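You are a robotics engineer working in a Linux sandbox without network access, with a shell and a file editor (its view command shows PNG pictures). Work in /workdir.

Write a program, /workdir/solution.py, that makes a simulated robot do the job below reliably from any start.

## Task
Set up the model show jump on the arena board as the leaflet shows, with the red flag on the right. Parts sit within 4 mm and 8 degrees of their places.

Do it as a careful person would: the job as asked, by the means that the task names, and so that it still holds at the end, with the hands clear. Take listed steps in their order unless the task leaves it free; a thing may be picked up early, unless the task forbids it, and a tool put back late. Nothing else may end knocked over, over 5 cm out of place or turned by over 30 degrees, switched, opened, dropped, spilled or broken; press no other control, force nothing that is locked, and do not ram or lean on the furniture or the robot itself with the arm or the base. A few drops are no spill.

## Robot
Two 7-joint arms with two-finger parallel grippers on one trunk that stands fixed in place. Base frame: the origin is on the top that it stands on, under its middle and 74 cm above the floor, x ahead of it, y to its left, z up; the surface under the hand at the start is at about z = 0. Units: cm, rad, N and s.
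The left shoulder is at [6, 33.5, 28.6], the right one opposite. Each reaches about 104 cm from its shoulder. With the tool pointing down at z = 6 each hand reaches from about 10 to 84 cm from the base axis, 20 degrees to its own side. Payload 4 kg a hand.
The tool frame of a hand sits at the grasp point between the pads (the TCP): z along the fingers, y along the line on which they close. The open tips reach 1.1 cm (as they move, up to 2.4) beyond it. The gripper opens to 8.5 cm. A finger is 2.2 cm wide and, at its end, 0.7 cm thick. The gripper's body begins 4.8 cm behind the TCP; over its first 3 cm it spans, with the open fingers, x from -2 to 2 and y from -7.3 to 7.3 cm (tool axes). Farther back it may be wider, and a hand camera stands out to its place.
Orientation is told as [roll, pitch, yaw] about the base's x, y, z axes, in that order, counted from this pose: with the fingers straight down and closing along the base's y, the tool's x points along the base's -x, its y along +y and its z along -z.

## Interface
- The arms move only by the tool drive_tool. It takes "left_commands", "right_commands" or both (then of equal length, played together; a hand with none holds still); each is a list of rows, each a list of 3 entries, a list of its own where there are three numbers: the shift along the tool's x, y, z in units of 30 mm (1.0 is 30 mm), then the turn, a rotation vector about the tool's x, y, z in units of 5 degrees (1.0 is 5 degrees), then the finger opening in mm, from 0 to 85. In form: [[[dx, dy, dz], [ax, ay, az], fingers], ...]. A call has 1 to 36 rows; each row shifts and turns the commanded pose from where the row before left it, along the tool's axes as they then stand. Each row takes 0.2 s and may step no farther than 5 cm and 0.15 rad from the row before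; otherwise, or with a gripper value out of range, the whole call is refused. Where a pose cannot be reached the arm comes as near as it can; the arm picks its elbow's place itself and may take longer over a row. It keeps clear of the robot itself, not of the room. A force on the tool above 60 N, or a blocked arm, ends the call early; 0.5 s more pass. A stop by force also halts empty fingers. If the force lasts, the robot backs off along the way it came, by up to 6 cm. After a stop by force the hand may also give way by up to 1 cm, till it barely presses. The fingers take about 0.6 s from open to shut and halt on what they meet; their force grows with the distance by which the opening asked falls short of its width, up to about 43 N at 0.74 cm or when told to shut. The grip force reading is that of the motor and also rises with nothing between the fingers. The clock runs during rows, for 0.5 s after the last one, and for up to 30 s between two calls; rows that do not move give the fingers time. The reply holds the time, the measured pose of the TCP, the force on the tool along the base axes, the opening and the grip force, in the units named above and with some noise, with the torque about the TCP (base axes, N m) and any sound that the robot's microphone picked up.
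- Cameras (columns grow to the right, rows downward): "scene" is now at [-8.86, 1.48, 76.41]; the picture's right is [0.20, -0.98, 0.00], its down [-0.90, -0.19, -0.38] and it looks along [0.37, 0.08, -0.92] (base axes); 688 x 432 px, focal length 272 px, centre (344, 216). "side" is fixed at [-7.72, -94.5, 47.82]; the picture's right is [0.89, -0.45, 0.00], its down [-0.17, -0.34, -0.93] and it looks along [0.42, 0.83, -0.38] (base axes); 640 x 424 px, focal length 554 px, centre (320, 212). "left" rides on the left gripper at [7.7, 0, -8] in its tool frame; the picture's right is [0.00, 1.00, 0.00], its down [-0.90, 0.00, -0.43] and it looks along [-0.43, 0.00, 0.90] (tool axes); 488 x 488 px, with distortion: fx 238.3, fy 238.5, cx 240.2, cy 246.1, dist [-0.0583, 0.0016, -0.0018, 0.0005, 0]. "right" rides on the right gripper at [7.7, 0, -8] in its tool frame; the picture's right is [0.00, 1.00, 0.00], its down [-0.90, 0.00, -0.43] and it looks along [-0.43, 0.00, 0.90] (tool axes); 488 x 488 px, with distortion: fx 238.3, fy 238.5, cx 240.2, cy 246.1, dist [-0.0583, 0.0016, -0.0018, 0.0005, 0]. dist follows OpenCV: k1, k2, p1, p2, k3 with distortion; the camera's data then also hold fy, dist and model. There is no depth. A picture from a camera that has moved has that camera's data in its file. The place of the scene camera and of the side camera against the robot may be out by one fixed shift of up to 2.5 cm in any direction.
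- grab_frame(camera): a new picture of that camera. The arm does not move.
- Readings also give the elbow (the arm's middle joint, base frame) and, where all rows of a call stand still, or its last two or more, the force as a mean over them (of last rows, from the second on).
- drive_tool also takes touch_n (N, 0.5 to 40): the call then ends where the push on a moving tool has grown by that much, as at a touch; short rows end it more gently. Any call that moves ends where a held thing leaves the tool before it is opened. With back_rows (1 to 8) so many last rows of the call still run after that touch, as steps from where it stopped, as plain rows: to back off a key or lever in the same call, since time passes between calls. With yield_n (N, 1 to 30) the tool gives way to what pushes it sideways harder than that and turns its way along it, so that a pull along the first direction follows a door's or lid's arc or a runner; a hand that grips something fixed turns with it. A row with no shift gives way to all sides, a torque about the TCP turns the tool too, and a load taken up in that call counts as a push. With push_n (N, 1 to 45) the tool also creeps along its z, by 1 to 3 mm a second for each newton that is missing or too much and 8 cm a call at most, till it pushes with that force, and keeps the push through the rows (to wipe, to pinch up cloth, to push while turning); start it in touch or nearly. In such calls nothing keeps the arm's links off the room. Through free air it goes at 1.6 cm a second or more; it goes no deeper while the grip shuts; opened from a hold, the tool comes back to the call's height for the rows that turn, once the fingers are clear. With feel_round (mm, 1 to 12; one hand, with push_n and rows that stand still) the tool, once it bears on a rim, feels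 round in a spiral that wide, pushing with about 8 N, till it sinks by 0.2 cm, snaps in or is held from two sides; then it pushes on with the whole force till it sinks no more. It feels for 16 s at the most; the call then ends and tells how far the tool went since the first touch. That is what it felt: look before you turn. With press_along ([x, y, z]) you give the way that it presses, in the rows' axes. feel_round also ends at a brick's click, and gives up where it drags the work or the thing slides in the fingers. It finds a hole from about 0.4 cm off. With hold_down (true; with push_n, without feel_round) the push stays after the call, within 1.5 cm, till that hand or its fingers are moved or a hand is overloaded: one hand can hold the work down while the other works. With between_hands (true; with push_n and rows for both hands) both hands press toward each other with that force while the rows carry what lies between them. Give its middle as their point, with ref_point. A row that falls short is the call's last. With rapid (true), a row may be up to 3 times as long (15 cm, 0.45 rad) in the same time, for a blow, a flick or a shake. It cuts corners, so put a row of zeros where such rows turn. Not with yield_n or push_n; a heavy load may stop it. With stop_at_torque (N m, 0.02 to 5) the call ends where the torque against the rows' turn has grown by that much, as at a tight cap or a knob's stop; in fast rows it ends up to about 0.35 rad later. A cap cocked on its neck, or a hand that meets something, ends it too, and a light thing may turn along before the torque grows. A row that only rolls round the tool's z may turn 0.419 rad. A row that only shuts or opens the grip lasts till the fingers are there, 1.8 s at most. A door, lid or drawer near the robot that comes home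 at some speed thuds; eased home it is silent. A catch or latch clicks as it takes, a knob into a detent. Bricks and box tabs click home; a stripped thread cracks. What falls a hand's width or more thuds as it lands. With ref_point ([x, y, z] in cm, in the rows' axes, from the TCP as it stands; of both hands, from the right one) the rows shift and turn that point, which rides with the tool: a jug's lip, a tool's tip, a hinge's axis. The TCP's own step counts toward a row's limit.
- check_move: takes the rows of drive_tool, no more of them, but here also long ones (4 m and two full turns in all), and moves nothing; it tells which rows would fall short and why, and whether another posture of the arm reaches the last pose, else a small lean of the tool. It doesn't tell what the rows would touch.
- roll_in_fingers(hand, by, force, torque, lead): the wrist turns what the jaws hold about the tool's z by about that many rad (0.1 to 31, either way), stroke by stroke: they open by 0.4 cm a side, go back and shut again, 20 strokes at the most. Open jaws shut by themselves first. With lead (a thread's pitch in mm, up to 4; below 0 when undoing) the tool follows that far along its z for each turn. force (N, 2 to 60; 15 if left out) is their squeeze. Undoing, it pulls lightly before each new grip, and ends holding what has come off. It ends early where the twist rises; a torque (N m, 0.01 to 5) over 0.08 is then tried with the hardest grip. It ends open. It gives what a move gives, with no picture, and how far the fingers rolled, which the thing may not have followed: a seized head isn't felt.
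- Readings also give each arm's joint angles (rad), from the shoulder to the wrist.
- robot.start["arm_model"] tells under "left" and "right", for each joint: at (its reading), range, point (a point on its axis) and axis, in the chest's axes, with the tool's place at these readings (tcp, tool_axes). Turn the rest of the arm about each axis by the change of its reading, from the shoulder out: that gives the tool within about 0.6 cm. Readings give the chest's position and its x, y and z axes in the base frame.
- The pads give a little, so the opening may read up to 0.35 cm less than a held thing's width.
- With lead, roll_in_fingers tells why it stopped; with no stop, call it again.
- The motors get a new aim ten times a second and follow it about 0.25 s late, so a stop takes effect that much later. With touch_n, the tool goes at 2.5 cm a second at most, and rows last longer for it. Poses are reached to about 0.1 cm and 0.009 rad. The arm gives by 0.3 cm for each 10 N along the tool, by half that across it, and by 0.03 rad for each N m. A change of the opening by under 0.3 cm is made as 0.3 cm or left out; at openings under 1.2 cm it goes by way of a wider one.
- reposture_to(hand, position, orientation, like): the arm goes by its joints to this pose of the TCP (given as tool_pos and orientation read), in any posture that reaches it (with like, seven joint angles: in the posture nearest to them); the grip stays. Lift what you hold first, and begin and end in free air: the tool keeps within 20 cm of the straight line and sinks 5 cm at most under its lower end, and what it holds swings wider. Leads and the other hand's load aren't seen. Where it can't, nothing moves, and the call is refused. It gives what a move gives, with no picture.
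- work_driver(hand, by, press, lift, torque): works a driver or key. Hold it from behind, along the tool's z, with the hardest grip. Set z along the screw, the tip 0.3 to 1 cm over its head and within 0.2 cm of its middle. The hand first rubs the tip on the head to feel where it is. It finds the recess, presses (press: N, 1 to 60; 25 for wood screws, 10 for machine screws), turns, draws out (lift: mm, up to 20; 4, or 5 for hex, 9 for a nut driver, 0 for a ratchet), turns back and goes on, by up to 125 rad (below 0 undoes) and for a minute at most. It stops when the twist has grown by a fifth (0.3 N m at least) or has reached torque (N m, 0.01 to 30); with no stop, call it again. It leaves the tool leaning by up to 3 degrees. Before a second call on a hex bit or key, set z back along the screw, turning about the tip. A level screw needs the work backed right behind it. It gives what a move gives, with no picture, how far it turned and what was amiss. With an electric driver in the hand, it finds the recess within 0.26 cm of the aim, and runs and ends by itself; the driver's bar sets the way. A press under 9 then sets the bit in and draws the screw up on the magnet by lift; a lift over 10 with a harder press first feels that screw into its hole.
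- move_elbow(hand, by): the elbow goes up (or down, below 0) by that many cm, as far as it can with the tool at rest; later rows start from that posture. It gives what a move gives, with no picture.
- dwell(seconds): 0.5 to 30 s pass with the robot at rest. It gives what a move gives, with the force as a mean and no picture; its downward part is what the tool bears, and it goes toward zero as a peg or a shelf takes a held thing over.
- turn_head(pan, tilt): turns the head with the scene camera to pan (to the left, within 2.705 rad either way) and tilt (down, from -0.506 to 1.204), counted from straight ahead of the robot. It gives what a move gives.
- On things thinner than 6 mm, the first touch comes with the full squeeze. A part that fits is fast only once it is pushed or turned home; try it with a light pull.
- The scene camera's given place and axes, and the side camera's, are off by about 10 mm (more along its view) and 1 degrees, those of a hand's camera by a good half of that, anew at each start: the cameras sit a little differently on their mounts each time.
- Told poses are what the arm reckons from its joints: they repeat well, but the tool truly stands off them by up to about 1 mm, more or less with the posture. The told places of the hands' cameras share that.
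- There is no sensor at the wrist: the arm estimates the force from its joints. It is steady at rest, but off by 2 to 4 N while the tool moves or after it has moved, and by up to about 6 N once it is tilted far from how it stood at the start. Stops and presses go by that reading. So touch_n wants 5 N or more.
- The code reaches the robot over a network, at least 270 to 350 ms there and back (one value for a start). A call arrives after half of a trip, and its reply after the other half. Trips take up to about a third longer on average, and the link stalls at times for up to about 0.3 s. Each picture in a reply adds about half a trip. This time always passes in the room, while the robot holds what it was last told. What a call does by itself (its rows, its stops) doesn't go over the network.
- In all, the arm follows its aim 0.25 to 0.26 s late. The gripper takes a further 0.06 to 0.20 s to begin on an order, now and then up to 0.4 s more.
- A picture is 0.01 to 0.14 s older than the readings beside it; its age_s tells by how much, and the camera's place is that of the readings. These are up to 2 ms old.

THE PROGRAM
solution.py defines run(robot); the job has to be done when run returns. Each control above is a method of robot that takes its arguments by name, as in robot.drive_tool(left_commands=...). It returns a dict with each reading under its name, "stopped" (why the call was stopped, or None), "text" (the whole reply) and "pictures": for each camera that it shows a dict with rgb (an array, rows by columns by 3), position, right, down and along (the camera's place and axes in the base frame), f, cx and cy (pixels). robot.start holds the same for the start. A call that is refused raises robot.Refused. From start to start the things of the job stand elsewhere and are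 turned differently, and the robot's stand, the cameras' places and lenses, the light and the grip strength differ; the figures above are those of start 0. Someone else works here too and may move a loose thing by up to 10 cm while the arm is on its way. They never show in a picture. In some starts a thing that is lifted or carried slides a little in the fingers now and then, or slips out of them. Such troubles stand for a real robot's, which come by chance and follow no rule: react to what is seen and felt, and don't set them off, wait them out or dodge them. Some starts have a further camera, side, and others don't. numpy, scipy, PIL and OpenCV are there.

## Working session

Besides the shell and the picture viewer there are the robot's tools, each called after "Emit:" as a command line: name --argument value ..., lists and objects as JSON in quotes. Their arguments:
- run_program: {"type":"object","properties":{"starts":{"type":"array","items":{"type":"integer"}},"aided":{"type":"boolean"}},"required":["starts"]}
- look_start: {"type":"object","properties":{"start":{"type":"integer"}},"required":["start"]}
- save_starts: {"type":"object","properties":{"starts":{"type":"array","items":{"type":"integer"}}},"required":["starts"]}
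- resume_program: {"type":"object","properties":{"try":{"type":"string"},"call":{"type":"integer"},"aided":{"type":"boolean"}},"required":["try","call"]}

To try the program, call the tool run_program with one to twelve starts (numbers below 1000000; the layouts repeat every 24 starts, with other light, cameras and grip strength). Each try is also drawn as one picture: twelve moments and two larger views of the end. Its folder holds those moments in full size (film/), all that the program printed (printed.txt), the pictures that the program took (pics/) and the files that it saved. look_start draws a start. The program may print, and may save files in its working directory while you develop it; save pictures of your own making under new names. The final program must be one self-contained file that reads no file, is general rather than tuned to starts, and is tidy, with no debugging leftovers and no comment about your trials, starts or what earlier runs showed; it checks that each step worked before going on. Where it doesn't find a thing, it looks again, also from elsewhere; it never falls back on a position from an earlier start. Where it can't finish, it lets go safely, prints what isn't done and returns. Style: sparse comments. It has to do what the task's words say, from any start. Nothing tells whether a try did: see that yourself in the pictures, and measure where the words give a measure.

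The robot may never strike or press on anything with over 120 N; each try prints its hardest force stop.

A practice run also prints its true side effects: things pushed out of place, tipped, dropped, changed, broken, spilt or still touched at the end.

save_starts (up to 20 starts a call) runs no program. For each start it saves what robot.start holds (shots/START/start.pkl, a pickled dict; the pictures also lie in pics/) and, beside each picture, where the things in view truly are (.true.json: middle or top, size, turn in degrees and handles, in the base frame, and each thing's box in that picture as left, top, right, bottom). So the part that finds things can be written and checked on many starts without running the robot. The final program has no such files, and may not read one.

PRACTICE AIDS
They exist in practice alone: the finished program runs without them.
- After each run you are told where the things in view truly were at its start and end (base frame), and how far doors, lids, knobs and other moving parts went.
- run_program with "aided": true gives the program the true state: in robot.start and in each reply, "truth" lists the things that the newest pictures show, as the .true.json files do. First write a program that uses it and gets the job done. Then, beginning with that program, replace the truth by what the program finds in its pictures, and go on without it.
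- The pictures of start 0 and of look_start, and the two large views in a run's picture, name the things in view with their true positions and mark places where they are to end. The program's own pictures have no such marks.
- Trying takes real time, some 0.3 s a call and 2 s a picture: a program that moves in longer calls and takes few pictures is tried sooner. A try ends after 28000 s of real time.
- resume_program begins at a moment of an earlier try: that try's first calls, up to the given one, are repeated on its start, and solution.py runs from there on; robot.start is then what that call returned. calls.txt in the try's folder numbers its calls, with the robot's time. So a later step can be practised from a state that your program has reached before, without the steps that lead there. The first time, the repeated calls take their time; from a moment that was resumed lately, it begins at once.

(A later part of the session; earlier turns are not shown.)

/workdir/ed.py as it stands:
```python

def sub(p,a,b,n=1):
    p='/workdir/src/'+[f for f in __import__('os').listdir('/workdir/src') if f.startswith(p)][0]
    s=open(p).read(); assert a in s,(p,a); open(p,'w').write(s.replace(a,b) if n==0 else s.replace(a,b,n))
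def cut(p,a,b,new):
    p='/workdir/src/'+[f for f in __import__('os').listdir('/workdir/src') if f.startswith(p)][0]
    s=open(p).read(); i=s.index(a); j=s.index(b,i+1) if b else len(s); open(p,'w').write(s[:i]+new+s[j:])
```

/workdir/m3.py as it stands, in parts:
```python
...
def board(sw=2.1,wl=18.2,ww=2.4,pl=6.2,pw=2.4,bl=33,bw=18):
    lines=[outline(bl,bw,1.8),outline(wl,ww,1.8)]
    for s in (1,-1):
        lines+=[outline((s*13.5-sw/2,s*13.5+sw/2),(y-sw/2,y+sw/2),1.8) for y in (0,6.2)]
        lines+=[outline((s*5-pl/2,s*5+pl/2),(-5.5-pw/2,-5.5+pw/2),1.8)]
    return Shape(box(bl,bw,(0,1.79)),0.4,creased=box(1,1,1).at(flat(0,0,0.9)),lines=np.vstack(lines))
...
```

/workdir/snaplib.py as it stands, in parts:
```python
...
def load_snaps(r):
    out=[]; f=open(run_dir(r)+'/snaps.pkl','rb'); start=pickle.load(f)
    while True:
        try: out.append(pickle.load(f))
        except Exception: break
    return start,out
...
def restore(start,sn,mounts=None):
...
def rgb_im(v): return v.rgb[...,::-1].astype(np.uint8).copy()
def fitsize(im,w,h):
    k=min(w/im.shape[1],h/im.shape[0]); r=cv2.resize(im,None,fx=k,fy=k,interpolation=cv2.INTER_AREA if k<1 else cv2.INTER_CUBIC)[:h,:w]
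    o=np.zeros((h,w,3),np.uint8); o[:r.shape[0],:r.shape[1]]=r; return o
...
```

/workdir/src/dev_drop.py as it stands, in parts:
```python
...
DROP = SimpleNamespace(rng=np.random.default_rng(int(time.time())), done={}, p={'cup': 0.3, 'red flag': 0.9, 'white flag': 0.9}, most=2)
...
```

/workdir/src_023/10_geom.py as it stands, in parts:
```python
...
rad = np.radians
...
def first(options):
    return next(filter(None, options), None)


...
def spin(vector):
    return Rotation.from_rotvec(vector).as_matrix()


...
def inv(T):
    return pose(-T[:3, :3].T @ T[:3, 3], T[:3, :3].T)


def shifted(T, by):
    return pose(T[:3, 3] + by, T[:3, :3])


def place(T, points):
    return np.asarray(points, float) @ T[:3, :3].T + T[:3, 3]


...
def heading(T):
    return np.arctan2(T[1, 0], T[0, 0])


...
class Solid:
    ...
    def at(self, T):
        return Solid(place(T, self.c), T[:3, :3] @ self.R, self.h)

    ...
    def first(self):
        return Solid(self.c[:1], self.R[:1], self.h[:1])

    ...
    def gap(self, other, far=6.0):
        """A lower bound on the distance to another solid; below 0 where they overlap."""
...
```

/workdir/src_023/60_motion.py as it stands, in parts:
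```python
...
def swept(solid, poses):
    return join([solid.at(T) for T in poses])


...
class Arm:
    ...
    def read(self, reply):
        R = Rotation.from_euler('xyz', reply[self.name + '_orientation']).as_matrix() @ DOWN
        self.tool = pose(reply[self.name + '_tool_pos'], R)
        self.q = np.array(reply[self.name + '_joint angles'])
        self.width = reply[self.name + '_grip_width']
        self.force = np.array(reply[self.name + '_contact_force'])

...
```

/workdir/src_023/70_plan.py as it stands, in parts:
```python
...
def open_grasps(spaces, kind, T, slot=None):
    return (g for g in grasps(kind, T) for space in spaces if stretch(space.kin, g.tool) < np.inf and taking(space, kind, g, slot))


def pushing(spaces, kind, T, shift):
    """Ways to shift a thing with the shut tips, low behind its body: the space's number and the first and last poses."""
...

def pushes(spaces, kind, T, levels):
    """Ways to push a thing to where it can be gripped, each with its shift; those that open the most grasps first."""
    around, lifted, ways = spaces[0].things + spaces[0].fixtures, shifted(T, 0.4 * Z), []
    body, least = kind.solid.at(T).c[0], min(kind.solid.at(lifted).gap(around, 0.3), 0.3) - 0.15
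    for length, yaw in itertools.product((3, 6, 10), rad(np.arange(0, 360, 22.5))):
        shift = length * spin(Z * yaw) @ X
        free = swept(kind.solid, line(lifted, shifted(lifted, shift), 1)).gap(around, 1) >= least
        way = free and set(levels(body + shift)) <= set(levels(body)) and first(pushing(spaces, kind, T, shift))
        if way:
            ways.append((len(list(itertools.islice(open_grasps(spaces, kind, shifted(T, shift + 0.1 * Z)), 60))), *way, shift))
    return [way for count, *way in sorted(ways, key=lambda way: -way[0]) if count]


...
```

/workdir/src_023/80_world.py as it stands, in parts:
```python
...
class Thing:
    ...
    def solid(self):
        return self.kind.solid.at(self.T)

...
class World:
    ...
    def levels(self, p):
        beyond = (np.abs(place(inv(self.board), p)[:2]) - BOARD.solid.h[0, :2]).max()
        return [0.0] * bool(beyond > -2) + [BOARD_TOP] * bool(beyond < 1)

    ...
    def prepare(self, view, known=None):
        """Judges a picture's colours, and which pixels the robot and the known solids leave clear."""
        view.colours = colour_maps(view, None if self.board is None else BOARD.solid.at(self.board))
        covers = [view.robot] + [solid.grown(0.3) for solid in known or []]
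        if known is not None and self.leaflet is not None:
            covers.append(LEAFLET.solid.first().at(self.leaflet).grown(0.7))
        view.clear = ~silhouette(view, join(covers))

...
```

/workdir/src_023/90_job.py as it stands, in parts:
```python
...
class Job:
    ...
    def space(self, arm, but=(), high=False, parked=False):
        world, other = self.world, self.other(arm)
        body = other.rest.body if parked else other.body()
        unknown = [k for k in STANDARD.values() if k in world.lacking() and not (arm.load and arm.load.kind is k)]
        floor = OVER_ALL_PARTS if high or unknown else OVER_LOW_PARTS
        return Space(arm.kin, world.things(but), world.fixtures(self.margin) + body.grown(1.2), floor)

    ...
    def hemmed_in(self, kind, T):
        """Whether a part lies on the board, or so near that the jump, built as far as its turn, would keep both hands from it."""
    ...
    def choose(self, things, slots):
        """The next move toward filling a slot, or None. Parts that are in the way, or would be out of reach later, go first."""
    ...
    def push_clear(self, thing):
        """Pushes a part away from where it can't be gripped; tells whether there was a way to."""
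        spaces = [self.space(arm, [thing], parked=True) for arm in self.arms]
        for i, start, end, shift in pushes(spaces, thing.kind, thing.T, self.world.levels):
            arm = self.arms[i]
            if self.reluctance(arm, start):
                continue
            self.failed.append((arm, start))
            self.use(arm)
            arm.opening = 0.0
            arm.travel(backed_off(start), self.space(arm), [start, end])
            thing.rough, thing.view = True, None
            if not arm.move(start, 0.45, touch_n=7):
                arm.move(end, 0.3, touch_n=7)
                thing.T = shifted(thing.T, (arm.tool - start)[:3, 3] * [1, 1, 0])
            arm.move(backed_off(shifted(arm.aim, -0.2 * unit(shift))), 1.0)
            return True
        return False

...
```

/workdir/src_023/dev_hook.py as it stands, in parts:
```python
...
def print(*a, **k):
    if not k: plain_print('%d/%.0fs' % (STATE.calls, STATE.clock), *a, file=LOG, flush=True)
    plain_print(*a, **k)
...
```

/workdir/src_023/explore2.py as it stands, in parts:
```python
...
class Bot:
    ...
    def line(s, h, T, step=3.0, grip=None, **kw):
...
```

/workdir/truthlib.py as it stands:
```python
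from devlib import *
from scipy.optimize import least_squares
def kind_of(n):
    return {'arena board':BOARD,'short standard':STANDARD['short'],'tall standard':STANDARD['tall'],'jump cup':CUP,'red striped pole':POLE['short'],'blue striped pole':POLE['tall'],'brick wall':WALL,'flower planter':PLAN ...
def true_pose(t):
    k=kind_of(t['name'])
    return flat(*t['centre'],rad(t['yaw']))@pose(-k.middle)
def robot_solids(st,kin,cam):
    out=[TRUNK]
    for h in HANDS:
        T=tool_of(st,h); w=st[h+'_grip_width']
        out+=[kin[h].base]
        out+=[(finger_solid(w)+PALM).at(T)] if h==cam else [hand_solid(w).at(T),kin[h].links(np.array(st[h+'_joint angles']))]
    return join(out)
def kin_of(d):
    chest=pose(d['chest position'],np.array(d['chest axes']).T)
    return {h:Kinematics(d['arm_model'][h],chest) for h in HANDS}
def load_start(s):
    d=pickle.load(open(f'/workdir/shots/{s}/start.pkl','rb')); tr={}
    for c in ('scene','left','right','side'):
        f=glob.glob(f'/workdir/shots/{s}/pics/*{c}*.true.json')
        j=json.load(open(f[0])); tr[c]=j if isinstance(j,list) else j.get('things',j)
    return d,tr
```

```bash
cd /workdir && grep -l triangulate *.py | xargs ls -lt | head; cat $(grep -l triangulate [a-z][0-9].py | xargs ls -t | head -1); grep -c triangulate runs/*/log.txt | grep -v ":0" | wc -l; cat runs/*/log.txt | grep -c " triangulate "
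```

```text
-rw-r--r-- 1 agent agent 134006 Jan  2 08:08 solution.py
-rw-r--r-- 1 agent agent   1562 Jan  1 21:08 c4.py
-rw-r--r-- 1 agent agent    665 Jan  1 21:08 c3.py
-rw-r--r-- 1 agent agent   2093 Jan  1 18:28 sm.py
-rw-r--r-- 1 agent agent   1268 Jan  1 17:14 t14.py
from snaplib import *
import re
for run in sys.argv[1:]:
    start,S=load_snaps(run); pic=-1; groups=[]; cur=[]
    for line in open(run+'/log.txt'):
        m=re.search(r'PIC (\d+) \S+ (\S+)',line)
        if m:
            if 'examine' in m.group(2): cur.append(int(m.group(1)))
            else: cur=[]
        m=re.search(r"triangulate \('([a-z ]+)', '\[([^\]]*)\]",line)
        if m and len(cur)==3: groups.append((m.group(1),np.array(m.group(2).split(),float),list(cur)))
    for name,p,idx in groups:
        kind=KINDS[name]; views=[]
        for i in idx:
            job,arm,v=restore(start,S[i]); w=job.world
            th=min((t for t in w.loose if t.kind is kind),key=lambda t:np.linalg.norm(t.T[:3,3]-p))
            known=w.placed()+[t.solid for t,r in zip(w.loose,S[i].get('rough',[0]*20)) if t is not th and not t.doubt and not r]; w.prepare(v,known); views.append(v)
        T,e,l=triangulate(views,kind,th.T,restore(start,S[idx[0]-1])[2].eye,join(known+[BOARD.solid.at(w.board)]))
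        c=place(T,kind.middle); tr=[t for i in idx for k,_,t in truth_of(S[i]) if k is kind]
        t=min(tr,key=lambda t:np.linalg.norm(np.array(t['centre'])-c)) if tr else None
        tilt=np.degrees(np.arccos(np.clip(T[2,2],-1,1)))
        bad=t is None or np.linalg.norm(np.array(t['centre'])-c)>0.45 or (abs(tilt-t['tilt'])>12 and 'pole' not in name)
        print('BAD' if bad else 'ok ',run[5:],idx[0],name,c.round(1),'tilt %.0f'%tilt,'x',T[:3,0].round(1),'z',T[:3,2].round(1),t and (t['centre'],t['tilt']),'e %.2f lead %.2f'%(e.mean(),l),flush=True)
45
413
```

```bash
cd /workdir && export OMP_NUM_THREADS=1 && cat devlib.py | head -12 && python - <<'E'
s=open('c4.py').read()
s=s.replace("import re\n","import re,os,inspect,snaplib,devlib\nW=os.environ['W']\nsrc=open('/workdir/src/55_tumble.py').read().replace('0.3 * np.array([edges',W+' * np.array([edges')\nexec(src,globals())\n")
s=s.replace("    start,S=load_snaps(run); pic","    start,S=load_snaps(run)\n    if not S or not S[-1]['truth']: continue\n    pic")
open('c7.py','w').write(s)
E
RUNS=$(grep -c triangulate runs/*/log.txt | grep -v ":0" | cut -d/ -f1,2 | grep -v "runs/02[01]")
(W=0.3 nohup python c7.py $RUNS > /tmp/w03.log 2>&1 &) ; (W=0.8 nohup python c7.py $RUNS > /tmp/w08.log 2>&1 &) ; sleep 45; head -5 /tmp/w03.log /tmp/w08.log; python sm.py 043_start1411 | cut -c1-200 | tail -42
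```

```text
import pickle,time,glob,json,sys
for _f in sorted(glob.glob('/workdir/src/[0-9]*.py')): exec(compile(open(_f).read(),_f,'exec'))
np.set_printoptions(precision=3,suppress=True,linewidth=160)
def tool_of(st,h): return pose(st[h+'_tool_pos'],Rotation.from_euler('xyz',st[h+'_orientation']).as_matrix()@DOWN)
def overlay(view,items,centre=None,half=None,size=600,gamma=1.0,flip=True,blocks=None):
    """items: (shape,T,colour)"""
    pts=[shown_edges(view,s,inv(view.T)@T,None if blocks is None else blocks.at(inv(view.T)))[1] for s,T,c in items]
    allp=np.vstack(pts) if pts else np.zeros((0,2))
    if centre is None: centre=(allp.min(0)+allp.max(0))/2 if len(allp) else view.size/2
    if half is None: half=np.ptp(allp,axis=0).max()/2+12 if len(allp) else 200
    k=size/(2*half); s=-1 if flip else 1
    A=np.array([[s*k,0,size/2-s*k*centre[0]],[0,s*k,size/2-s*k*centre[1]]])
==> /tmp/w03.log <==
ok  022_start3 13 wall [27.4 -2.6  1.1] tilt 90 x [-0.9  0.3 -0. ] z [0.3 0.9 0. ] ([27.4, -2.6, 1.1], 90) e 0.71 lead 0.40
ok  022_start3 22 wall [ 37.9 -14.    9. ] tilt 90 x [-0. -0. -1.] z [-1.  0.  0.] ([37.9, -13.9, 9.0], 90) e 0.64 lead 1.00
ok  022_start3 68 cup [ 23.7 -15.6   0.9] tilt 0 x [-0.5  0.9 -0. ] z [-0.  0.  1.] ([23.7, -15.6, 0.8], 0) e 0.76 lead 0.91
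ok  022_start3 76 cup [24.2 -3.2  1.1] tilt 90 x [-0.7  0.7  0. ] z [-0.7 -0.7  0. ] ([24.2, -3.1, 1.1], 90) e 0.84 lead 0.45
ok  022_start3 101 cup [ 38.  -14.    1.1] tilt 90 x [-0.  1.  0.] z [-1. -0.  0.] ([38.0, -14.0, 1.1], 90) e 0.81 lead 0.37

==> /tmp/w08.log <==
ok  022_start3 13 wall [27.4 -2.6  1.1] tilt 90 x [-0.9  0.3 -0. ] z [0.3 0.9 0. ] ([27.4, -2.6, 1.1], 90) e 0.71 lead 0.54
ok  022_start3 22 wall [ 37.9 -14.    9. ] tilt 90 x [-0. -0. -1.] z [-1.  0.  0.] ([37.9, -13.9, 9.0], 90) e 0.64 lead 0.96
ok  022_start3 68 cup [ 23.7 -15.6   0.9] tilt 0 x [-0.5  0.9 -0. ] z [-0.  0.  1.] ([23.7, -15.6, 0.8], 0) e 0.76 lead 0.97
ok  022_start3 76 cup [24.2 -3.2  1.1] tilt 90 x [-0.7  0.7  0. ] z [-0.7 -0.7  0. ] ([24.2, -3.1, 1.1], 90) e 0.84 lead 0.57
ok  022_start3 101 cup [ 38.  -14.    1.1] tilt 90 x [-0.  1.  0.] z [-1. -0.  0.] ([38.0, -14.0, 1.1], 90) e 0.81 lead 0.47
    699/2252s Trying again: the red flag slipped out of the fingers.
      709/2280s ('red flag', '[ 19.16 -14.59   0.97] y116.1 t90.0', 'up -0.00', [0.89, 0.87, 0.9], 'lead 1.00') (2.1s)
718/2356s red flag l w2.09 t53>STAGE 7.5 looks3 g0.83 g0.83 g0.83/174 | low 0.66 
734/2412s red flag r w2.09 t12> 0.7 g0.44 g0.76 g0.44/158 !742/2433s-1.4] TOUCH heard: thud | stopped (right hand): the held thing left the tool; the commanded pose is now the measured one | low 1.00 
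    742/2433s Trying again: the red flag slipped out of the fingers.
      755/2465s ('red flag', '[ 43.57 -11.84   1.05] y-63.8 t90.0', 'up -0.00', [0.95, 0.86, 0.88], 'lead 1.00') (2.0s)
757/2497s red flag r w2.09 t0>STAGE 8.8 g0.82 g0.37 g0.81/162 !762/2540s1.571, -6.283] | stopped in row 8 (right hand): the held thing left the tool; the commanded pose is now the measured one | low 1
    762/2540s Trying again: the red flag slipped out of the fingers.
      771/2568s ('red flag', '[ 42.79 -12.92   1.39] y-121.4 t79.5', 'up -0.18', [0.92, 0.91, 0.91], 'lead 1.00') (2.1s)
773/2600s red flag r w2.09 t0>STAGE 8.5 g0.94 g0.94 g0.62/159 | low 0.79 
      791/2673s ('red flag', '[ 49.87 -14.98   1.07] y158.7 t90.0', 'up 0.00', [0.93, 0.88, 0.9], 'lead 1.00') (2.0s)
793/2687s red flag r w2.09 t53>STAGE 6.9 g0.59 g0.52 g0.41/155 | low 0.73 
807/2732s red flag r w2.09 t12> 0.6 g0.27 g0.68 g0.40/145 [-0.02 0.03] | low 0.84 
      828/2787s ('white flag', '[31.08 -2.31  0.1 ] y154.7 t0.0', 'up 1.00', [0.82, 0.87, 0.98], 'lead 1.00') (1.5s)
      828/2787s choose None (7.6s)
    828/2787s Trying again: no way to take the white flag.
      836/2817s ('white flag', '[31.06 -2.33  0.07] y154.7 t0.0', 'up 1.00', [0.89, 0.85, 0.81], 'lead 1.00') (1.4s)
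      836/2817s choose None (7.3s)
    836/2817s Trying again: no way to take the white flag.
      846/2855s ('white flag', '[31.09 -2.3   0.11] y155.0 t0.0', 'up 1.00', [0.86, 0.88, 0.94], 'lead 1.00') (1.5s)
      846/2855s choose None (7.9s)
    846/2855s Trying again: no way to take the white flag.
      854/2889s ('white flag', '[31.09 -2.33  0.06] y154.5 t0.0', 'up 1.00', [0.85, 0.93, 0.8], 'lead 0.91') (1.5s)
      854/2889s choose None (7.5s)
    854/2889s Trying again: no way to take the white flag.
      863/2926s ('white flag', '[31.08 -2.34  0.03] y155.1 t0.0', 'up 1.00', [0.9, 0.83, 0.83], 'lead 1.00') (1.5s)
      863/2926s choose None (7.8s)
    863/2926s Trying again: no way to take the white flag.
      871/2957s ('white flag', '[31.12 -2.33  0.08] y155.3 t0.0', 'up 1.00', [0.86, 0.94, 0.88], 'lead 1.00') (1.5s)
      871/2957s choose None (7.3s)
    871/2957s Trying again: no way to take the white flag.
      880/2994s ('white flag', '[31.06 -2.31  0.09] y154.0 t0.0', 'up 1.00', [0.78, 0.91, 0.91], 'lead 1.00') (1.4s)
      880/2994s choose None (7.6s)
    880/2994s Trying again: no way to take the white flag.
      888/3030s ('white flag', '[31.09 -2.31  0.11] y154.5 t0.0', 'up 1.00', [0.89, 0.74, 0.92], 'lead 0.93') (1.5s)
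      888/3030s choose None (8.0s)
    888/3030s Trying again: no way to take the white flag.
      896/3062s ('white flag', '[31.09 -2.32  0.07] y155.6 t0.0', 'up 1.00', [0.95, 0.81, 0.8], 'lead 1.00') (1.5s)
      896/3062s choose None (7.8s)
    896/3062s Stopping: no way to take the white flag.
    897/3084s Not done: the white flag.
    897/3084s sim 3084 s, real 4729 s, 301 pictures
```

```bash
cd /workdir && export OMP_NUM_THREADS=1 && python sm.py 043_start1411 | cut -c1-170 | head -75 | tail -62; grep "observe" runs/043_start1411/log.txt | grep -o "^[0-9/s]*\|('white flag', '[^']*'" | grep -B1 white | tr '\n' ' ' | sed 's/--//g' | cut -c1-1500
```

```text
149/557s planter r w6.0 t12> 0.9 g0.64 g0.64 g0.61/240 [0.40 0.10] [0.43 0.10] FEEL [0.02 0.13] | low 0.64 
172/629s planter r w6.0 t37>STAGE 5.8 g0.99 g0.99 g0.94/245 | low 0.77 
186/675s planter r w6.0 t0> 0.1 g0.73 g0.77 g0.74/246 [0.40 0.05] [0.54 0.09] FEEL [0.01 0.17] | low 0.70 
211/744s short standard l w1.4 t0> -0.3 [0.09 0.07] | low 0.99 
232/806s short standard l w1.4 t12> 0.4 looks3 [0.09 0.11] | low 0.79 
249/851s tall standard l w1.4 t0> -0.2 g0.88 g0.88 g0.88 g0.88/181 [0.05 0.06] | low 0.76 
266/899s tall standard l w1.4 t24> 0.9 g0.88 g0.88 g0.88 g0.88/186 [1.23 0.05] [-0.02 0.10] | low 0.69 
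287/952s cup l w4.29 t0> -0.5 g0.76 g0.77 g0.76/164 [-0.02 0.04] | low 0.55 
308/1006s cup l w4.29 t0> -0.4 g0.70 g0.68 g0.70/175 [-0.10 0.09] | low 0.61 
325/1050s cup l w4.29 t12> 0.5 g0.67 g0.57 g0.68/181 [0.01 0.11] | low 0.59 
342/1101s cup l w2.18 t37> 2.0 g0.59 g0.45 g0.47/180 | low 1.00 
    348/1124s Trying again: the cup slipped out of the fingers.
 SLOT('left short standard', None | low 1.00 
      369/1174s ('cup', '[20.79 25.99  1.7 ] y83.4 t0.0', 'up 1.00', [0.87, 0.81, 0.63], 'lead 0.74') (2.8s)
369/1174s cup r w4.29 t0>STAGE 2.2 looks4 g0.69 g0.72 g0.68/180 | low 0.80 
388/1245s tall standard r w1.4 t12>STAGE 1.2 g0.99 g0.99 g0.99 g0.99/164 | low 0.83 
405/1296s short standard r w1.4 t12>STAGE 1.5 g1.00 g1.00 g1.00 g1.00/167 | low 0.84 
423/1348s cup r w4.29 t0>STAGE 1.0 g0.73 g0.73 g0.56/193 | low 0.71 
437/1388s short standard r w1.4 t12> 0.7 g0.96 g0.96 g0.96 g0.96/163 [0.10 0.05] | low 0.88 
454/1435s tall standard r w1.4 t12> 0.5 g0.99 g0.99 g0.99 g0.99/167 [0.03 0.05] | low 0.83 
483/1501s cup r w4.29 t0> 0.1 g0.60 g0.60 g0.59/207 [0.00 0.07] | low 0.65 
500/1550s cup r w4.29 t0> 0.5 g0.76 g0.76 g0.77/183 [0.07 0.01] | low 0.60 
519/1609s red pole l w1.2 t0> 0.9 g0.94 g0.93 g0.94 g0.93/243 [0.16 0.04] | low 0.67 
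536/1656s blue pole l w1.2 t0> 0.5 g0.96 g0.95 g0.96 g0.96/240 [0.19 0.05] | low 0.66 
      566/1732s ('red flag', '[ 56.03 -12.25   1.23] y-85.2 t78.9', 'up -0.19', [0.95, 0.9, 0.91], 'lead 1.00') (2.2s)
568/1765s red flag l w2.09 t12>STAGE 11.1 g0.87 g0.87 g0.87/231 | low 0.70 
      587/1841s ('red flag', '[ 20.48 -20.95   1.  ] y135.5 t90.0', 'up -0.00', [0.91, 0.98, 0.92], 'lead 1.00') (1.9s)
589/1853s red flag l w2.09 t53>STAGE 7.6 g0.85 g0.85 g0.85/156 | low 0.68 
605/1907s red flag r w2.09 t12> 0.7 g0.36 g0.72 g0.39/146 | low 1.00 
    611/1930s Trying again: the red flag slipped out of the fingers.
      632/1983s ('red flag', '[28.07 21.36  2.98] y75.2 t83.2', 'up -0.12', [0.78, 0.75, 0.9], 'lead 1.00') (1.8s)
632/1983s planter l w6.0 t0>STAGE 1.4 looks5 g0.85 g0.76 g0.84/235 | low 0.78 
650/2057s red flag l w1.69 t6>STAGE 4.2 g0.63 g0.63 g0.41/179 | low 0.60 
664/2093s planter l w6.0 t0> 0.1 g0.73 g0.68 g0.70/239 [0.36 0.06] [0.49 0.09] FEEL [0.06 0.03] | low 0.62 
      691/2171s ('red flag', '[35.71 -8.28  1.28] y-138.6 t80.7', 'up -0.16', [0.89, 0.82, 0.85], 'lead 1.00') (2.1s)
693/2204s red flag l w2.09 t0>STAGE 9.2 g0.66 g0.66 g0.68/161 !699/2252s3.142, -4.363] | stopped in row 27 (left hand): the held thing left the tool; the commanded pose i
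    699/2252s Trying again: the red flag slipped out of the fingers.
      709/2280s ('red flag', '[ 19.16 -14.59   0.97] y116.1 t90.0', 'up -0.00', [0.89, 0.87, 0.9], 'lead 1.00') (2.1s)
718/2356s red flag l w2.09 t53>STAGE 7.5 looks3 g0.83 g0.83 g0.83/174 | low 0.66 
734/2412s red flag r w2.09 t12> 0.7 g0.44 g0.76 g0.44/158 !742/2433s-1.4] TOUCH heard: thud | stopped (right hand): the held thing left the tool; the commanded pose is no
    742/2433s Trying again: the red flag slipped out of the fingers.
      755/2465s ('red flag', '[ 43.57 -11.84   1.05] y-63.8 t90.0', 'up -0.00', [0.95, 0.86, 0.88], 'lead 1.00') (2.0s)
757/2497s red flag r w2.09 t0>STAGE 8.8 g0.82 g0.37 g0.81/162 !762/2540s1.571, -6.283] | stopped in row 8 (right hand): the held thing left the tool; the commanded pose i
    762/2540s Trying again: the red flag slipped out of the fingers.
      771/2568s ('red flag', '[ 42.79 -12.92   1.39] y-121.4 t79.5', 'up -0.18', [0.92, 0.91, 0.91], 'lead 1.00') (2.1s)
773/2600s red flag r w2.09 t0>STAGE 8.5 g0.94 g0.94 g0.62/159 | low 0.79 
      791/2673s ('red flag', '[ 49.87 -14.98   1.07] y158.7 t90.0', 'up 0.00', [0.93, 0.88, 0.9], 'lead 1.00') (2.0s)
793/2687s red flag r w2.09 t53>STAGE 6.9 g0.59 g0.52 g0.41/155 | low 0.73 
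807/2732s red flag r w2.09 t12> 0.6 g0.27 g0.68 g0.40/145 [-0.02 0.03] | low 0.84 
      828/2787s ('white flag', '[31.08 -2.31  0.1 ] y154.7 t0.0', 'up 1.00', [0.82, 0.87, 0.98], 'lead 1.00') (1.5s)
      828/2787s choose None (7.6s)
    828/2787s Trying again: no way to take the white flag.
      836/2817s ('white flag', '[31.06 -2.33  0.07] y154.7 t0.0', 'up 1.00', [0.89, 0.85, 0.81], 'lead 1.00') (1.4s)
      836/2817s choose None (7.3s)
    836/2817s Trying again: no way to take the white flag.
      846/2855s ('white flag', '[31.09 -2.3   0.11] y155.0 t0.0', 'up 1.00', [0.86, 0.88, 0.94], 'lead 1.00') (1.5s)
      846/2855s choose None (7.9s)
    846/2855s Trying again: no way to take the white flag.
      854/2889s ('white flag', '[31.09 -2.33  0.06] y154.5 t0.0', 'up 1.00', [0.85, 0.93, 0.8], 'lead 0.91') (1.5s)
      854/2889s choose None (7.5s)
    854/2889s Trying again: no way to take the white flag.
      863/2926s ('white flag', '[31.08 -2.34  0.03] y155.1 t0.0', 'up 1.00', [0.9, 0.83, 0.83], 'lead 1.00') (1.5s)
36/100s ('white flag', '[34.51 -4.49  0.  ] y-3.5 t0.0' 36/100s ('white flag', '[34.42 -4.37  0.  ] y-5.7 t0.0' 36/100s ('white flag', '[34.45 -4.41  0.  ] y-5.2 t0.0' 36/100s ('white flag', '[34.45 -4.43  0.  ] y-6.1 t0.0' 36/100s ('white flag', '[34.54 -4.38  0.  ] y-4.5 t0.0'  38/126s ('white flag', '[34.39 -4.41  0.  ] y-5.1 t0.0'  70/272s ('white flag', '[31.06 -1.92  0.01] y152.7 t0.4' 86/340s ('white flag', '[31.18 -1.93  0.01] y151.4 t0.4'  287/952s ('white flag', '[31.02 -1.99  0.01] y152.7 t0.5'  419/1336s ('white flag', '[31.11 -2.04  0.01] y151.3 t0.6'  437/1388s ('white flag', '[31.14 -1.98  0.03] y151.7 t1.1'  602/1890s ('white flag', '[31.07 -1.75  0.04] y150.2 t1.6' 605/1907s ('white flag', '[31.01 -2.09  0.02] y153.1 t0.8'  624/1966s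 ('white flag', '[31.07 -2.04  0.02] y152.4 t0.9'  646/2046s ('white flag', '[31.08 -2.    0.  ] y152.5 t0.1'  731/2394s ('white flag', '[31.07 -2.06  0.02] y151.9 t0.8' 734/2412s ('white flag', '[30.99 -2.31  0.01] y155.1 t0.5'  807/2732s ('white flag', '[31.01 -2.33  0.01] y155.2 t0.4' 830/2805s ('white flag', '[31.1  -2.29  0.01] y155.3 t0.4' 838/2835s ('white flag', '[31.11 -2.29  0.01] y154.5 t0.4' 848/2875s ('white flag', '[31.07 -2.26  0.  ] y157.1 t0.2' 857/2914s ('white flag', '[31.07 -2.31  0.01] y154.9 t0.4' 865/2946s ('white flag', '[31.07 -2.31  0.01] y153.8 t0.4' 874/2981s ('white flag', '[31.17 -2.32  0.01] y154.7 t0.3' 882/3014s ('white flag', '[31.05 -2.4   0.01] y154.7 t0.3' 
```

```bash
cd /workdir && export OMP_NUM_THREADS=1 && cat w9.py | head -30; python - <<'E'
from snaplib import *
start,S=load_snaps('runs/043_start1411')
ov=[s for s in S if s['cam']=='scene']
job,arm,v=restore(start,S[-1]); j0,_,o=restore(start,ov[-1]); job.world.prepare(o); job.overview=o
w=job.world; print(w.board[:3,3],np.degrees(heading(w.board)),[(t.kind.name,t.T[:3,3]) for t in w.loose],[s.name for s in w.slots if not s.filled])
t=w.loose[0]; t.doubt=False
print('board frame',place(inv(w.board),t.T[:3,3]))
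for s in w.slots: s.T=w.board@s.at
print('hemmed',job.hemmed_in(t.kind,t.T))
sp=[job.space(a,[t],parked=True) for a in job.arms]
G=list(open_grasps(sp,t.kind,t.T)); print(len(G),[(round(g.width,2),round(np.degrees(np.arccos(-g.tool[2,2])))) for g in G])
t0=time.time(); p=job.choose([t],[s for s in w.slots if not s.filled]); print(p and (p.thing.kind.name,p.cost),time.time()-t0)
t0=time.time(); print(len(pushes(sp,t.kind,t.T,w.levels)),time.time()-t0)
cv2.imwrite('v/a.png',np.hstack([fitsize(rgb_im(o),900,600),fitsize(rgb_im(v),600,600)]))
E
```

```text
from snaplib import *
import sys
def cand(view,arm,kind,hold,blocks):
    slides = 0.12 * np.array(list(itertools.product(range(-3, 4), [0], range(-3, 4))))
    T = sweep(view, kind.shape, arm.tool @ hold, blocks, arm.tool @ pads_of(arm), slides, Y, 0.3)
    return fit_hold(view, arm, inv(arm.tool) @ T, [kind.shape], blocks)
for d in sorted(glob.glob('/workdir/runs/%s_start*'%sys.argv[1])):
    start,S=load_snaps(d)
    for i,sn in enumerate(S[1:],1):
        if sn['where'][-1]!='study': continue
        job,arm,v=restore(start,sn); w=job.world
        ts=sorted(w.loose,key=lambda t:t.solid.distance(place(arm.tool,pads_of(arm)[:3,3])[None])[0])
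        if not ts or arm.load: continue
        th=ts[0]; kind=th.kind
        if kind.radius>4: continue
        gs=sorted(grasps(kind,th.T),key=lambda g:apart(g.tool,arm.tool)+10*angle(g.tool,arm.tool)); g=gs[0]
        off=inv(arm.tool)@g.tool; hold=pose(off[:3, 3] * [1, 0, 1], spin(rotvec(off[:3, :3]) * Y)) @ g.hold
        others=w.things([th]); blocks=gripper(arm)+others
        if hidden(kind,arm.tool,hold,others)>0.45: continue
        fits=[fit_hold(v, arm, shifted(hold, y * Y), [kind.shape], blocks) for y in (0, 0.1, -0.1)]
        h,s=max(fits,key=lambda f:f[1]); t0=time.time()
        h2,s2=cand(v,arm,kind,hold,blocks)
        if s2>s+0.07: print(d[-13:],i,kind.name,'%.2f -> %.2f'%(s,s2),'turn %.1f'%np.degrees(angle(h,h2)),'shift %.2f'%apart(h,h2),[t.get('tilt',0) for t in sn['truth'] or [] if kind_of(t['name']) is kind],'%.1fs'%(time.time()-t0),flush=True)
[25.19 15.5   0.  ] 93.45976989854681 [('white flag', array([31.085, -2.308,  0.108]))] ['the white flag']
board frame [-18.131  -4.81    0.108]
hemmed True
0 []
None 10.395329236984253
0 7.0382163524627686
```

View /workdir/v/a.png

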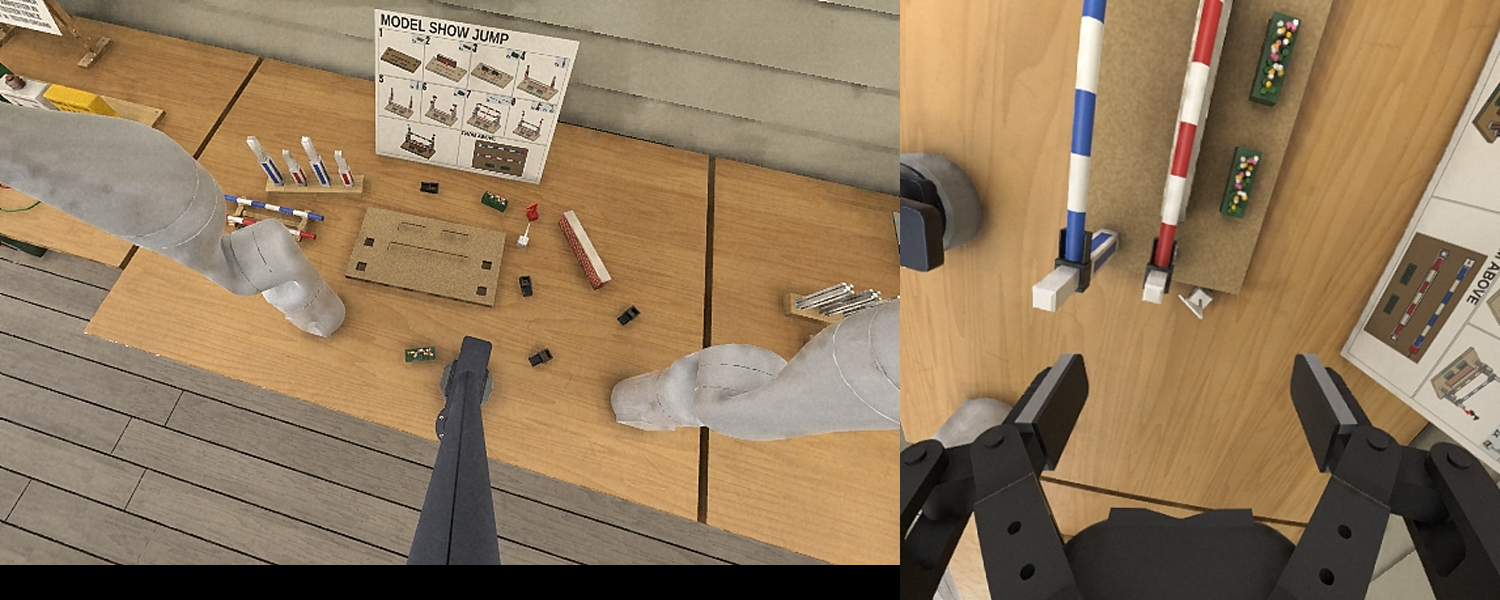

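```bash
cd /workdir && export OMP_NUM_THREADS=1 && cp -r src src_023b && python - <<'E'
from ed import *
sub('70','def pushes(spaces, kind, T, levels):','def pushes(spaces, kind, T, world):')
sub('70',"        shift = length * spin(Z * yaw) @ X\n","        shift = length * spin(Z * yaw) @ world.board[:3, 0]\n")
sub('70',"set(levels(body + shift)) <= set(levels(body))","set(world.levels(body + shift)) <= set(world.levels(body))")
sub('90',"thing.T, self.world.levels):","thing.T, self.world):")
E
cat > y1.py <<'E'
from snaplib import *
start,S=load_snaps(sys.argv[1])
ov=[s for s in S if s['cam']=='scene']
job,arm,v=restore(start,S[int(sys.argv[2])]); j0,_,o=restore(start,ov[-1]); job.world.prepare(o); job.overview=o
w=job.world; print(w.board[:3,3],np.degrees(heading(w.board)),[(t.kind.name,t.T[:3,3]) for t in w.loose],[s.name for s in w.slots if not s.filled])
t=[t for t in w.loose if t.kind.name==sys.argv[3]][0]; t.doubt=False
print('board frame',place(inv(w.board),t.T[:3,3]),t.T)
for s in w.slots: s.T=w.board@s.at
print('hemmed',job.hemmed_in(t.kind,t.T))
sp=[job.space(a,[t],parked=True) for a in job.arms]
G=list(open_grasps(sp,t.kind,t.T)); print(len(G),[(round(g.width,2),round(np.degrees(np.arccos(-g.tool[2,2])))) for g in G])
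t0=time.time(); P=pushes(sp,t.kind,t.T,w); print(len(P),[(p[0],p[3].round(1)) for p in P],time.time()-t0)
E
python y1.py runs/043_start1411 -1 "white flag"; python y1.py runs/043_start1401 -1 "red flag"; wc -l /tmp/w0?.log
```

```text
[25.19 15.5   0.  ] 93.45976989854681 [('white flag', array([31.085, -2.308,  0.108]))] ['the white flag']
board frame [-18.131  -4.81    0.108] [[-0.903 -0.43  -0.    31.085]
 [ 0.43  -0.903 -0.    -2.308]
 [-0.    -0.     1.     0.108]
 [ 0.     0.     0.     1.   ]]
hemmed True
0 []
0 [] 12.126634359359741
[24.906 -7.57   0.   ] -165.97823356774873 [('white flag', array([ 43.502, -30.353,   0.001])), ('red flag', array([ 11.531, -31.899,   1.502]))] ['the red flag', 'the white flag']
board frame [18.871 20.364  1.502] [[  0.964  -0.048   0.26   11.531]
 [ -0.264  -0.169   0.95  -31.899]
 [ -0.002  -0.984  -0.176   1.502]
 [  0.      0.      0.      1.   ]]
hemmed True
0 []
0 [] 6.16494607925415
   50 /tmp/w03.log
   50 /tmp/w08.log
  100 total
```

```bash
cd /workdir && export OMP_NUM_THREADS=1 && cat >> y1.py <<'E'
kind,T=t.kind,t.T
around, lifted = sp[0].things + sp[0].fixtures, shifted(T, 0.4 * Z)
least = min(kind.solid.at(lifted).gap(around, 0.3), 0.3) - 0.15; print('least',least)
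for length, yaw in itertools.product((3,6,10), rad(np.arange(0, 360, 22.5))):
    shift = length * spin(Z * yaw) @ w.board[:3,0]
    g = swept(kind.solid, line(lifted, shifted(lifted, shift), 1)).gap(around, 1)
    if g<least: continue
    way=first(pushing(sp, kind, T, shift))
    print(length,round(np.degrees(yaw)),shift.round(1),round(g,2),'way',bool(way),len(list(itertools.islice(open_grasps(sp, kind, shifted(T, shift + 0.1 * Z)), 10))))
E
python y1.py runs/043_start1411 -1 "white flag" | tail -32; python y1.py runs/043_start1401 -1 "red flag" | tail -32; grep -n "def hand_solid" -B32 -A8 src/20_arm.py
```

```text
 [ 0.     0.     0.     1.   ]]
hemmed True
0 []
0 [] 12.95483136177063
least 0.06794237652601468
3 90 [-3.  -0.2  0. ] 0.22 way True 0
3 112 [-2.7 -1.3  0. ] 0.5 way False 10
3 135 [-2.  -2.2  0. ] 0.75 way False 10
3 158 [-1.  -2.8  0. ] 0.91 way False 10
3 180 [ 0.2 -3.   0. ] 0.97 way False 10
3 202 [ 1.3 -2.7  0. ] 0.91 way False 10
3 225 [ 2.2 -2.   0. ] 0.93 way False 10
3 248 [ 2.8 -1.   0. ] 0.5 way False 10
3 270 [3.  0.2 0. ] 0.22 way False 1
6 90 [-6.  -0.4  0. ] 0.22 way True 0
6 112 [-5.4 -2.6  0. ] 0.55 way False 10
6 135 [-4.  -4.5  0. ] 0.82 way False 10
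6 158 [-2.  -5.7  0. ] 1 way False 10
6 180 [ 0.4 -6.   0. ] 1 way False 10
6 202 [ 2.6 -5.4  0. ] 1 way False 10
6 225 [ 4.5 -4.   0. ] 0.93 way False 10
6 248 [ 5.7 -2.   0. ] 0.6 way False 10
6 270 [6.  0.4 0. ] 0.22 way False 10
10 90 [-10.   -0.6   0. ] 0.22 way True 0
10 112 [-9.  -4.4  0. ] 0.6 way False 10
10 135 [-6.6 -7.5  0. ] 0.93 way False 10
10 158 [-3.3 -9.5  0. ] 1 way False 10
10 180 [  0.6 -10.    0. ] 1 way False 10
10 202 [ 4.4 -9.   0. ] 1 way False 10
10 225 [ 7.5 -6.6  0. ] 0.93 way False 10
10 248 [ 9.5 -3.3  0. ] 0.57 way False 10
10 270 [10.   0.6  0. ] 0.22 way False 10
0 []
0 [] 7.639418840408325
least -1.9604921121914471
3 90 [ 0.7 -2.9  0. ] -1.36 way False 5
3 112 [ 1.8 -2.4  0. ] -1.16 way False 10
3 135 [ 2.6 -1.5  0. ] -1.09 way False 10
3 158 [ 3.  -0.4  0. ] -0.82 way False 10
3 180 [2.9 0.7 0. ] -1.16 way False 10
3 202 [2.4 1.8 0. ] -1.34 way False 10
3 225 [1.5 2.6 0. ] -1.11 way False 10
3 248 [0.4 3.  0. ] -1.4 way False 6
3 270 [-0.7  2.9  0. ] -1.56 way False 0
6 90 [ 1.5 -5.8  0. ] -1.4 way False 10
6 112 [ 3.6 -4.8  0. ] -1.1 way False 10
6 135 [ 5.1 -3.1  0. ] -0.99 way False 10
6 158 [ 5.9 -0.9  0. ] -0.96 way False 10
6 180 [5.8 1.5 0. ] -1.06 way False 10
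6 202 [4.8 3.6 0. ] -1.23 way False 10
6 225 [3.1 5.1 0. ] -1.11 way False 10
6 248 [0.9 5.9 0. ] -1.4 way False 10
6 270 [-1.5  5.8  0. ] -1.65 way False 10
6 292 [-3.6  4.8  0. ] -1.95 way False 0
10 90 [ 2.4 -9.7  0. ] -1.39 way False 10
10 112 [ 6. -8.  0.] -1.06 way False 10
10 135 [ 8.6 -5.1  0. ] -0.94 way False 10
10 158 [ 9.9 -1.5  0. ] -0.91 way False 10
10 180 [9.7 2.4 0. ] -1.02 way False 10
10 202 [8. 6. 0.] -1.18 way False 10
10 225 [5.1 8.6 0. ] -1.2 way False 10
10 248 [1.5 9.9 0. ] -1.47 way False 0
10 270 [-2.4  9.7  0. ] -1.56 way False 10
10 292 [-6.  8.  0.] -1.95 way False 10
1-
2-
3-# ---------------------------------------------------------------- the robot's shape and reach
4-
5-def tip_reach(opening):
6-    """How far the finger tips stand beyond the TCP at an opening."""
7-    return np.sqrt(5.715 ** 2 - (opening / 2 - 0.59) ** 2) - 3.30
8-
9-
10-def finger_solid(opening):
11-    tip, inner, boxes = tip_reach(opening), opening / 2, []
12-    for s in (1, -1):
13-        boxes += [box(2.2, (s * inner, s * (inner + 0.7)), (tip - 3.75, tip)),
14-                  box(2.0, (s * (inner + 0.6), s * (inner + 1.35)), (tip - 4.2, tip - 0.4)),
15-                  box(2.9, (s * (inner + 0.05), s * (inner + 3.0)), (tip - 5.6, tip - 3.9)),
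16-                  beam((0, s * (inner + 2.5), tip - 4.5),
17-                       (0, s * (5.5 + 0.13 * opening), -6.8 - 0.2 * opening), 3.2, 1.6),
18-                  beam((0, s * (inner + 0.7), tip - 5.2), (0, s * 1.3, -8.6), 3.9, 1.3)]
19-    return join(boxes)
20-
21-
22-PALM = box(4.0, 5.0, (-6.5, -4.8)) + box(4.2, 11.0, (-9.6, -6.3))
23-HAND_BODY = join([PALM, drum(3.8, (-22.0, -8.8)), box((-5.7, -3.0), 3.4, (-11.9, -8.1)),
24-                  box((3.5, 6.8), 1.8, (-12.7, -10.0)), box((6.3, 10.0), 3.0, (-11.7, -7.9)),
25-                  box((3.0, 8.3), 9.6, (-16.8, -14.3))])
26-TRUNK = join([drum(5.1, (0, 5.5)), drum(3.8, (5.5, 9.5)), box((-7, 7.6), 5.2, (9.0, 11.7)),
27-              drum(3.8, (9.0, 13.0), x=-8.0), beam((0, 0, 11), (-16.2, 0, 78), 3.4, 4.4)])
28-LINK_RADII = np.array([5.2, 5.0, 4.1])
29-CAMERA_AT, CAMERA_ALONG = np.array([7.7, 0, -8]), np.array([-0.433, 0, 0.901])
30-
31-
32:def hand_solid(opening):
33-    return finger_solid(opening) + HAND_BODY
34-
35-
36-def turns(axis, angles):
37-    return Rotation.from_rotvec(np.outer(angles, axis)).as_matrix()
38-
39-
40-class Kinematics:
```

```bash
cd /workdir && export OMP_NUM_THREADS=1 && python sm.py 043_start1411 | cut -c1-200 | head -14; python - <<'E'
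from snaplib import *
start,S=load_snaps('runs/043_start1411')
for sn in S[:45]:
    for t in sn['truth'] or []:
        if t['name']=='white flag': print(sn['call'],sn['where'][-2:],t['centre'],t['yaw'],t['tilt'])
E
```

```text
== 043_start1411
38/126s wall r w2.2 t0> -0.3 looks10 g1.00 g1.00 g0.48 g0.78/182 !44/142s4.538, -4.014] | stopped in row 9 (right hand): the held thing left the tool; the commanded pose is now the measured one | low 
    44/142s Trying again: the wall slipped out of the fingers.
      55/172s ('wall', '[39.02 -4.26  1.15] y-128.9 t90.0', 'up -0.00', [0.87, 0.62, 0.82], 'lead 0.63') (2.1s)
58/215s wall l w5.0 t37>STAGE 8.0 g0.65 g0.73 g0.65 g0.62/235 !68/268s -1.9] TOUCH heard: thud | stopped (left hand): the held thing left the tool; the commanded pose is now the measured one | low 1.0
    68/268s Trying again: the wall slipped out of the fingers.
      76/284s ('wall', '[12.72 -1.62  5.01] y126.4 t0.0', 'up -1.00', [0.88, 0.87, 0.69], 'lead 1.00') (2.1s)
86/340s wall r w2.2 t53>STAGE 8.5 g0.59 g0.97 g0.55 g0.68/143 | low 0.94 
      104/421s ('wall', '[ 20.36 -16.16   8.98] y-142.4 t90.0', 'up -0.00', [0.9, 0.69, 0.52], 'lead 1.00') (2.5s)
106/434s wall r w2.2 t45> 2.3 g0.30 g0.63 g0.29 g0.56/227 g0.21 g0.22 g0.10 g0.49 | low 0.22 
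    114/462s Trying again: the wall wasn't made out in the fingers.
125/493s wall r w2.2 t0> -0.3 g0.88 g0.90 g0.86 g0.67/155 [-0.15 0.02] | low 0.71 MOVED 1.11 0.7
      147/548s ('planter', '[46.32 14.29  1.1 ] y-110.1 t90.0', 'up -0.00', [0.93, 0.92, 0.92], 'lead 0.66') (1.1s)
149/557s planter r w6.0 t12> 0.9 g0.64 g0.64 g0.61/240 [0.40 0.10] [0.43 0.10] FEEL [0.02 0.13] | low 0.64 
1 ['<module>', 'survey'] [35.4, -4.5, 3.0] -5.0 0
6 ['calibrate', 'look_from'] [35.4, -4.5, 3.0] -5.0 0
8 ['calibrate', 'look_from'] [35.4, -4.5, 3.0] -5.0 0
10 ['calibrate', 'look_from'] [35.4, -4.5, 3.0] -5.0 0
12 ['calibrate', 'look_from'] [35.4, -4.5, 3.0] -5.0 0
15 ['calibrate', 'look_from'] [35.4, -4.5, 3.0] -5.0 0
17 ['calibrate', 'look_from'] [35.4, -4.5, 3.0] -5.0 0
24 ['calibrate', 'look_from'] [35.4, -4.5, 3.0] -5.0 0
26 ['calibrate', 'look_from'] [35.4, -4.5, 3.0] -5.0 0
36 ['<module>', 'survey'] [35.4, -4.5, 3.0] -5.0 0
38 ['<module>', 'approach'] [35.4, -4.5, 3.0] -5.0 0
42 ['take', 'study'] [35.4, -4.5, 3.0] -5.0 0
49 ['look_at', 'look_from'] [30.2, -1.5, 3.0] 151.0 0
51 ['examine', 'look_from'] [30.2, -1.5, 3.0] 151.0 0
53 ['examine', 'look_from'] [30.2, -1.5, 3.0] 151.0 0
55 ['examine', 'look_from'] [30.2, -1.5, 3.0] 151.0 0
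58 ['<module>', 'approach'] [30.2, -1.5, 3.0] 151.0 0
62 ['take', 'study'] [30.2, -1.5, 3.0] 151.0 0
70 ['look_at', 'look_from'] [30.2, -1.5, 3.0] 151.0 0
72 ['examine', 'look_from'] [30.2, -1.5, 3.0] 151.0 0
74 ['examine', 'look_from'] [30.2, -1.5, 3.0] 151.0 0
76 ['examine', 'look_from'] [30.2, -1.5, 3.0] 151.0 0
86 ['<module>', 'approach'] [30.2, -1.5, 3.0] 151.0 0
90 ['take', 'study'] [30.2, -1.5, 3.0] 151.0 0
93 ['<module>', 'put_down'] [30.2, -1.5, 3.0] 151.0 0
98 ['<module>', 'put_down'] [30.2, -1.5, 3.0] 151.0 0
100 ['examine', 'look_from'] [30.2, -1.5, 3.0] 151.0 0
102 ['examine', 'look_from'] [30.2, -1.5, 3.0] 151.0 0
104 ['examine', 'look_from'] [30.2, -1.5, 3.0] 151.0 0
106 ['<module>', 'approach'] [30.2, -1.5, 3.0] 151.0 0
110 ['take', 'study'] [30.2, -1.5, 3.0] 151.0 0
114 ['fit_in', 'sight_slot'] [30.2, -1.5, 3.0] 151.0 0
116 ['set_aside', 'put_down'] [30.2, -1.5, 3.0] 151.0 0
118 ['set_aside', 'put_down'] [30.2, -1.5, 3.0] 151.0 0
123 ['set_aside', 'put_down'] [30.2, -1.5, 3.0] 151.0 0
125 ['<module>', 'approach'] [30.2, -1.5, 3.0] 151.0 0
129 ['take', 'study'] [30.2, -1.5, 3.0] 151.0 0
132 ['fit_in', 'sight_slot'] [30.2, -1.5, 3.0] 151.0 0
134 ['poise', 'sight_slot'] [30.2, -1.5, 3.0] 151.0 0
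136 ['seat', 'sight_slot'] [30.2, -1.5, 3.0] 151.0 0
140 ['<module>', 'fit_in'] [30.2, -1.5, 3.0] 151.0 0
142 ['examine', 'look_from'] [30.2, -1.5, 3.0] 151.0 0
145 ['examine', 'look_from'] [30.2, -1.5, 3.0] 151.0 0
147 ['examine', 'look_from'] [30.2, -1.5, 3.0] 151.0 0
149 ['<module>', 'approach'] [30.2, -1.5, 3.0] 151.0 0
```

```bash
cd /workdir && for b in 028 029 031 036 037 038 043; do echo -n "$b: "; for d in runs/${b}_*; do n=$(grep -c "slipped out" $d/printed.txt); k=$(grep -c " DROP " $d/log.txt 2>/dev/null); echo -n "$((n-${k:-0})) "; done; echo; done; ls -d runs/03[2-5]* runs/039* runs/04[0-2]* | tr '\n' ' '; wc -l /tmp/w0?.log; grep BAD /tmp/w03.log | cut -c1-200; echo;  grep BAD /tmp/w08.log | cut -c1-200
```

```text
028: 0 2 0 0 1 0 0 0 0 0 0 2 
029: 0 0 2 0 1 0 0 2 0 0 0 0 
031: 0 0 0 0 1 0 0 0 0 0 0 0 
036: 0 0 0 0 1 0 0 0 0 0 0 0 
037: 0 0 0 0 0 0 0 0 0 0 0 0 
038: 0 0 0 0 0 0 0 1 3 3 0 1 
043: 0 0 1 1 0 2 0 0 0 1 0 5 
runs/039_start1307 runs/040_start1307 runs/041_start1307 runs/042_start1310    86 /tmp/w03.log
   86 /tmp/w08.log
  172 total
BAD 022_start6 157 white flag [ 52.8 -27.2   1.3] tilt 71 x [1.  0.3 0. ] z [-0.3  0.9  0.3] ([53.0, -27.7, 1.1], 90) e 0.46 lead 0.50
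BAD 024_start59 164 red flag [45.2  8.1  3.7] tilt 0 x [0.8 0.6 0. ] z [-0. -0.  1.] ([44.0, 9.6, 2.9], 90) e 0.36 lead 0.35

BAD 022_start6 157 white flag [ 52.8 -27.2   1.3] tilt 71 x [1.  0.3 0. ] z [-0.3  0.9  0.3] ([53.0, -27.7, 1.1], 90) e 0.46 lead 0.67
BAD 024_start59 164 red flag [45.2  8.1  3.7] tilt 0 x [0.8 0.6 0. ] z [-0. -0.  1.] ([44.0, 9.6, 2.9], 90) e 0.36 lead 0.33ls: cannot access 'runs/03[2-5]*': No such file or directory
```

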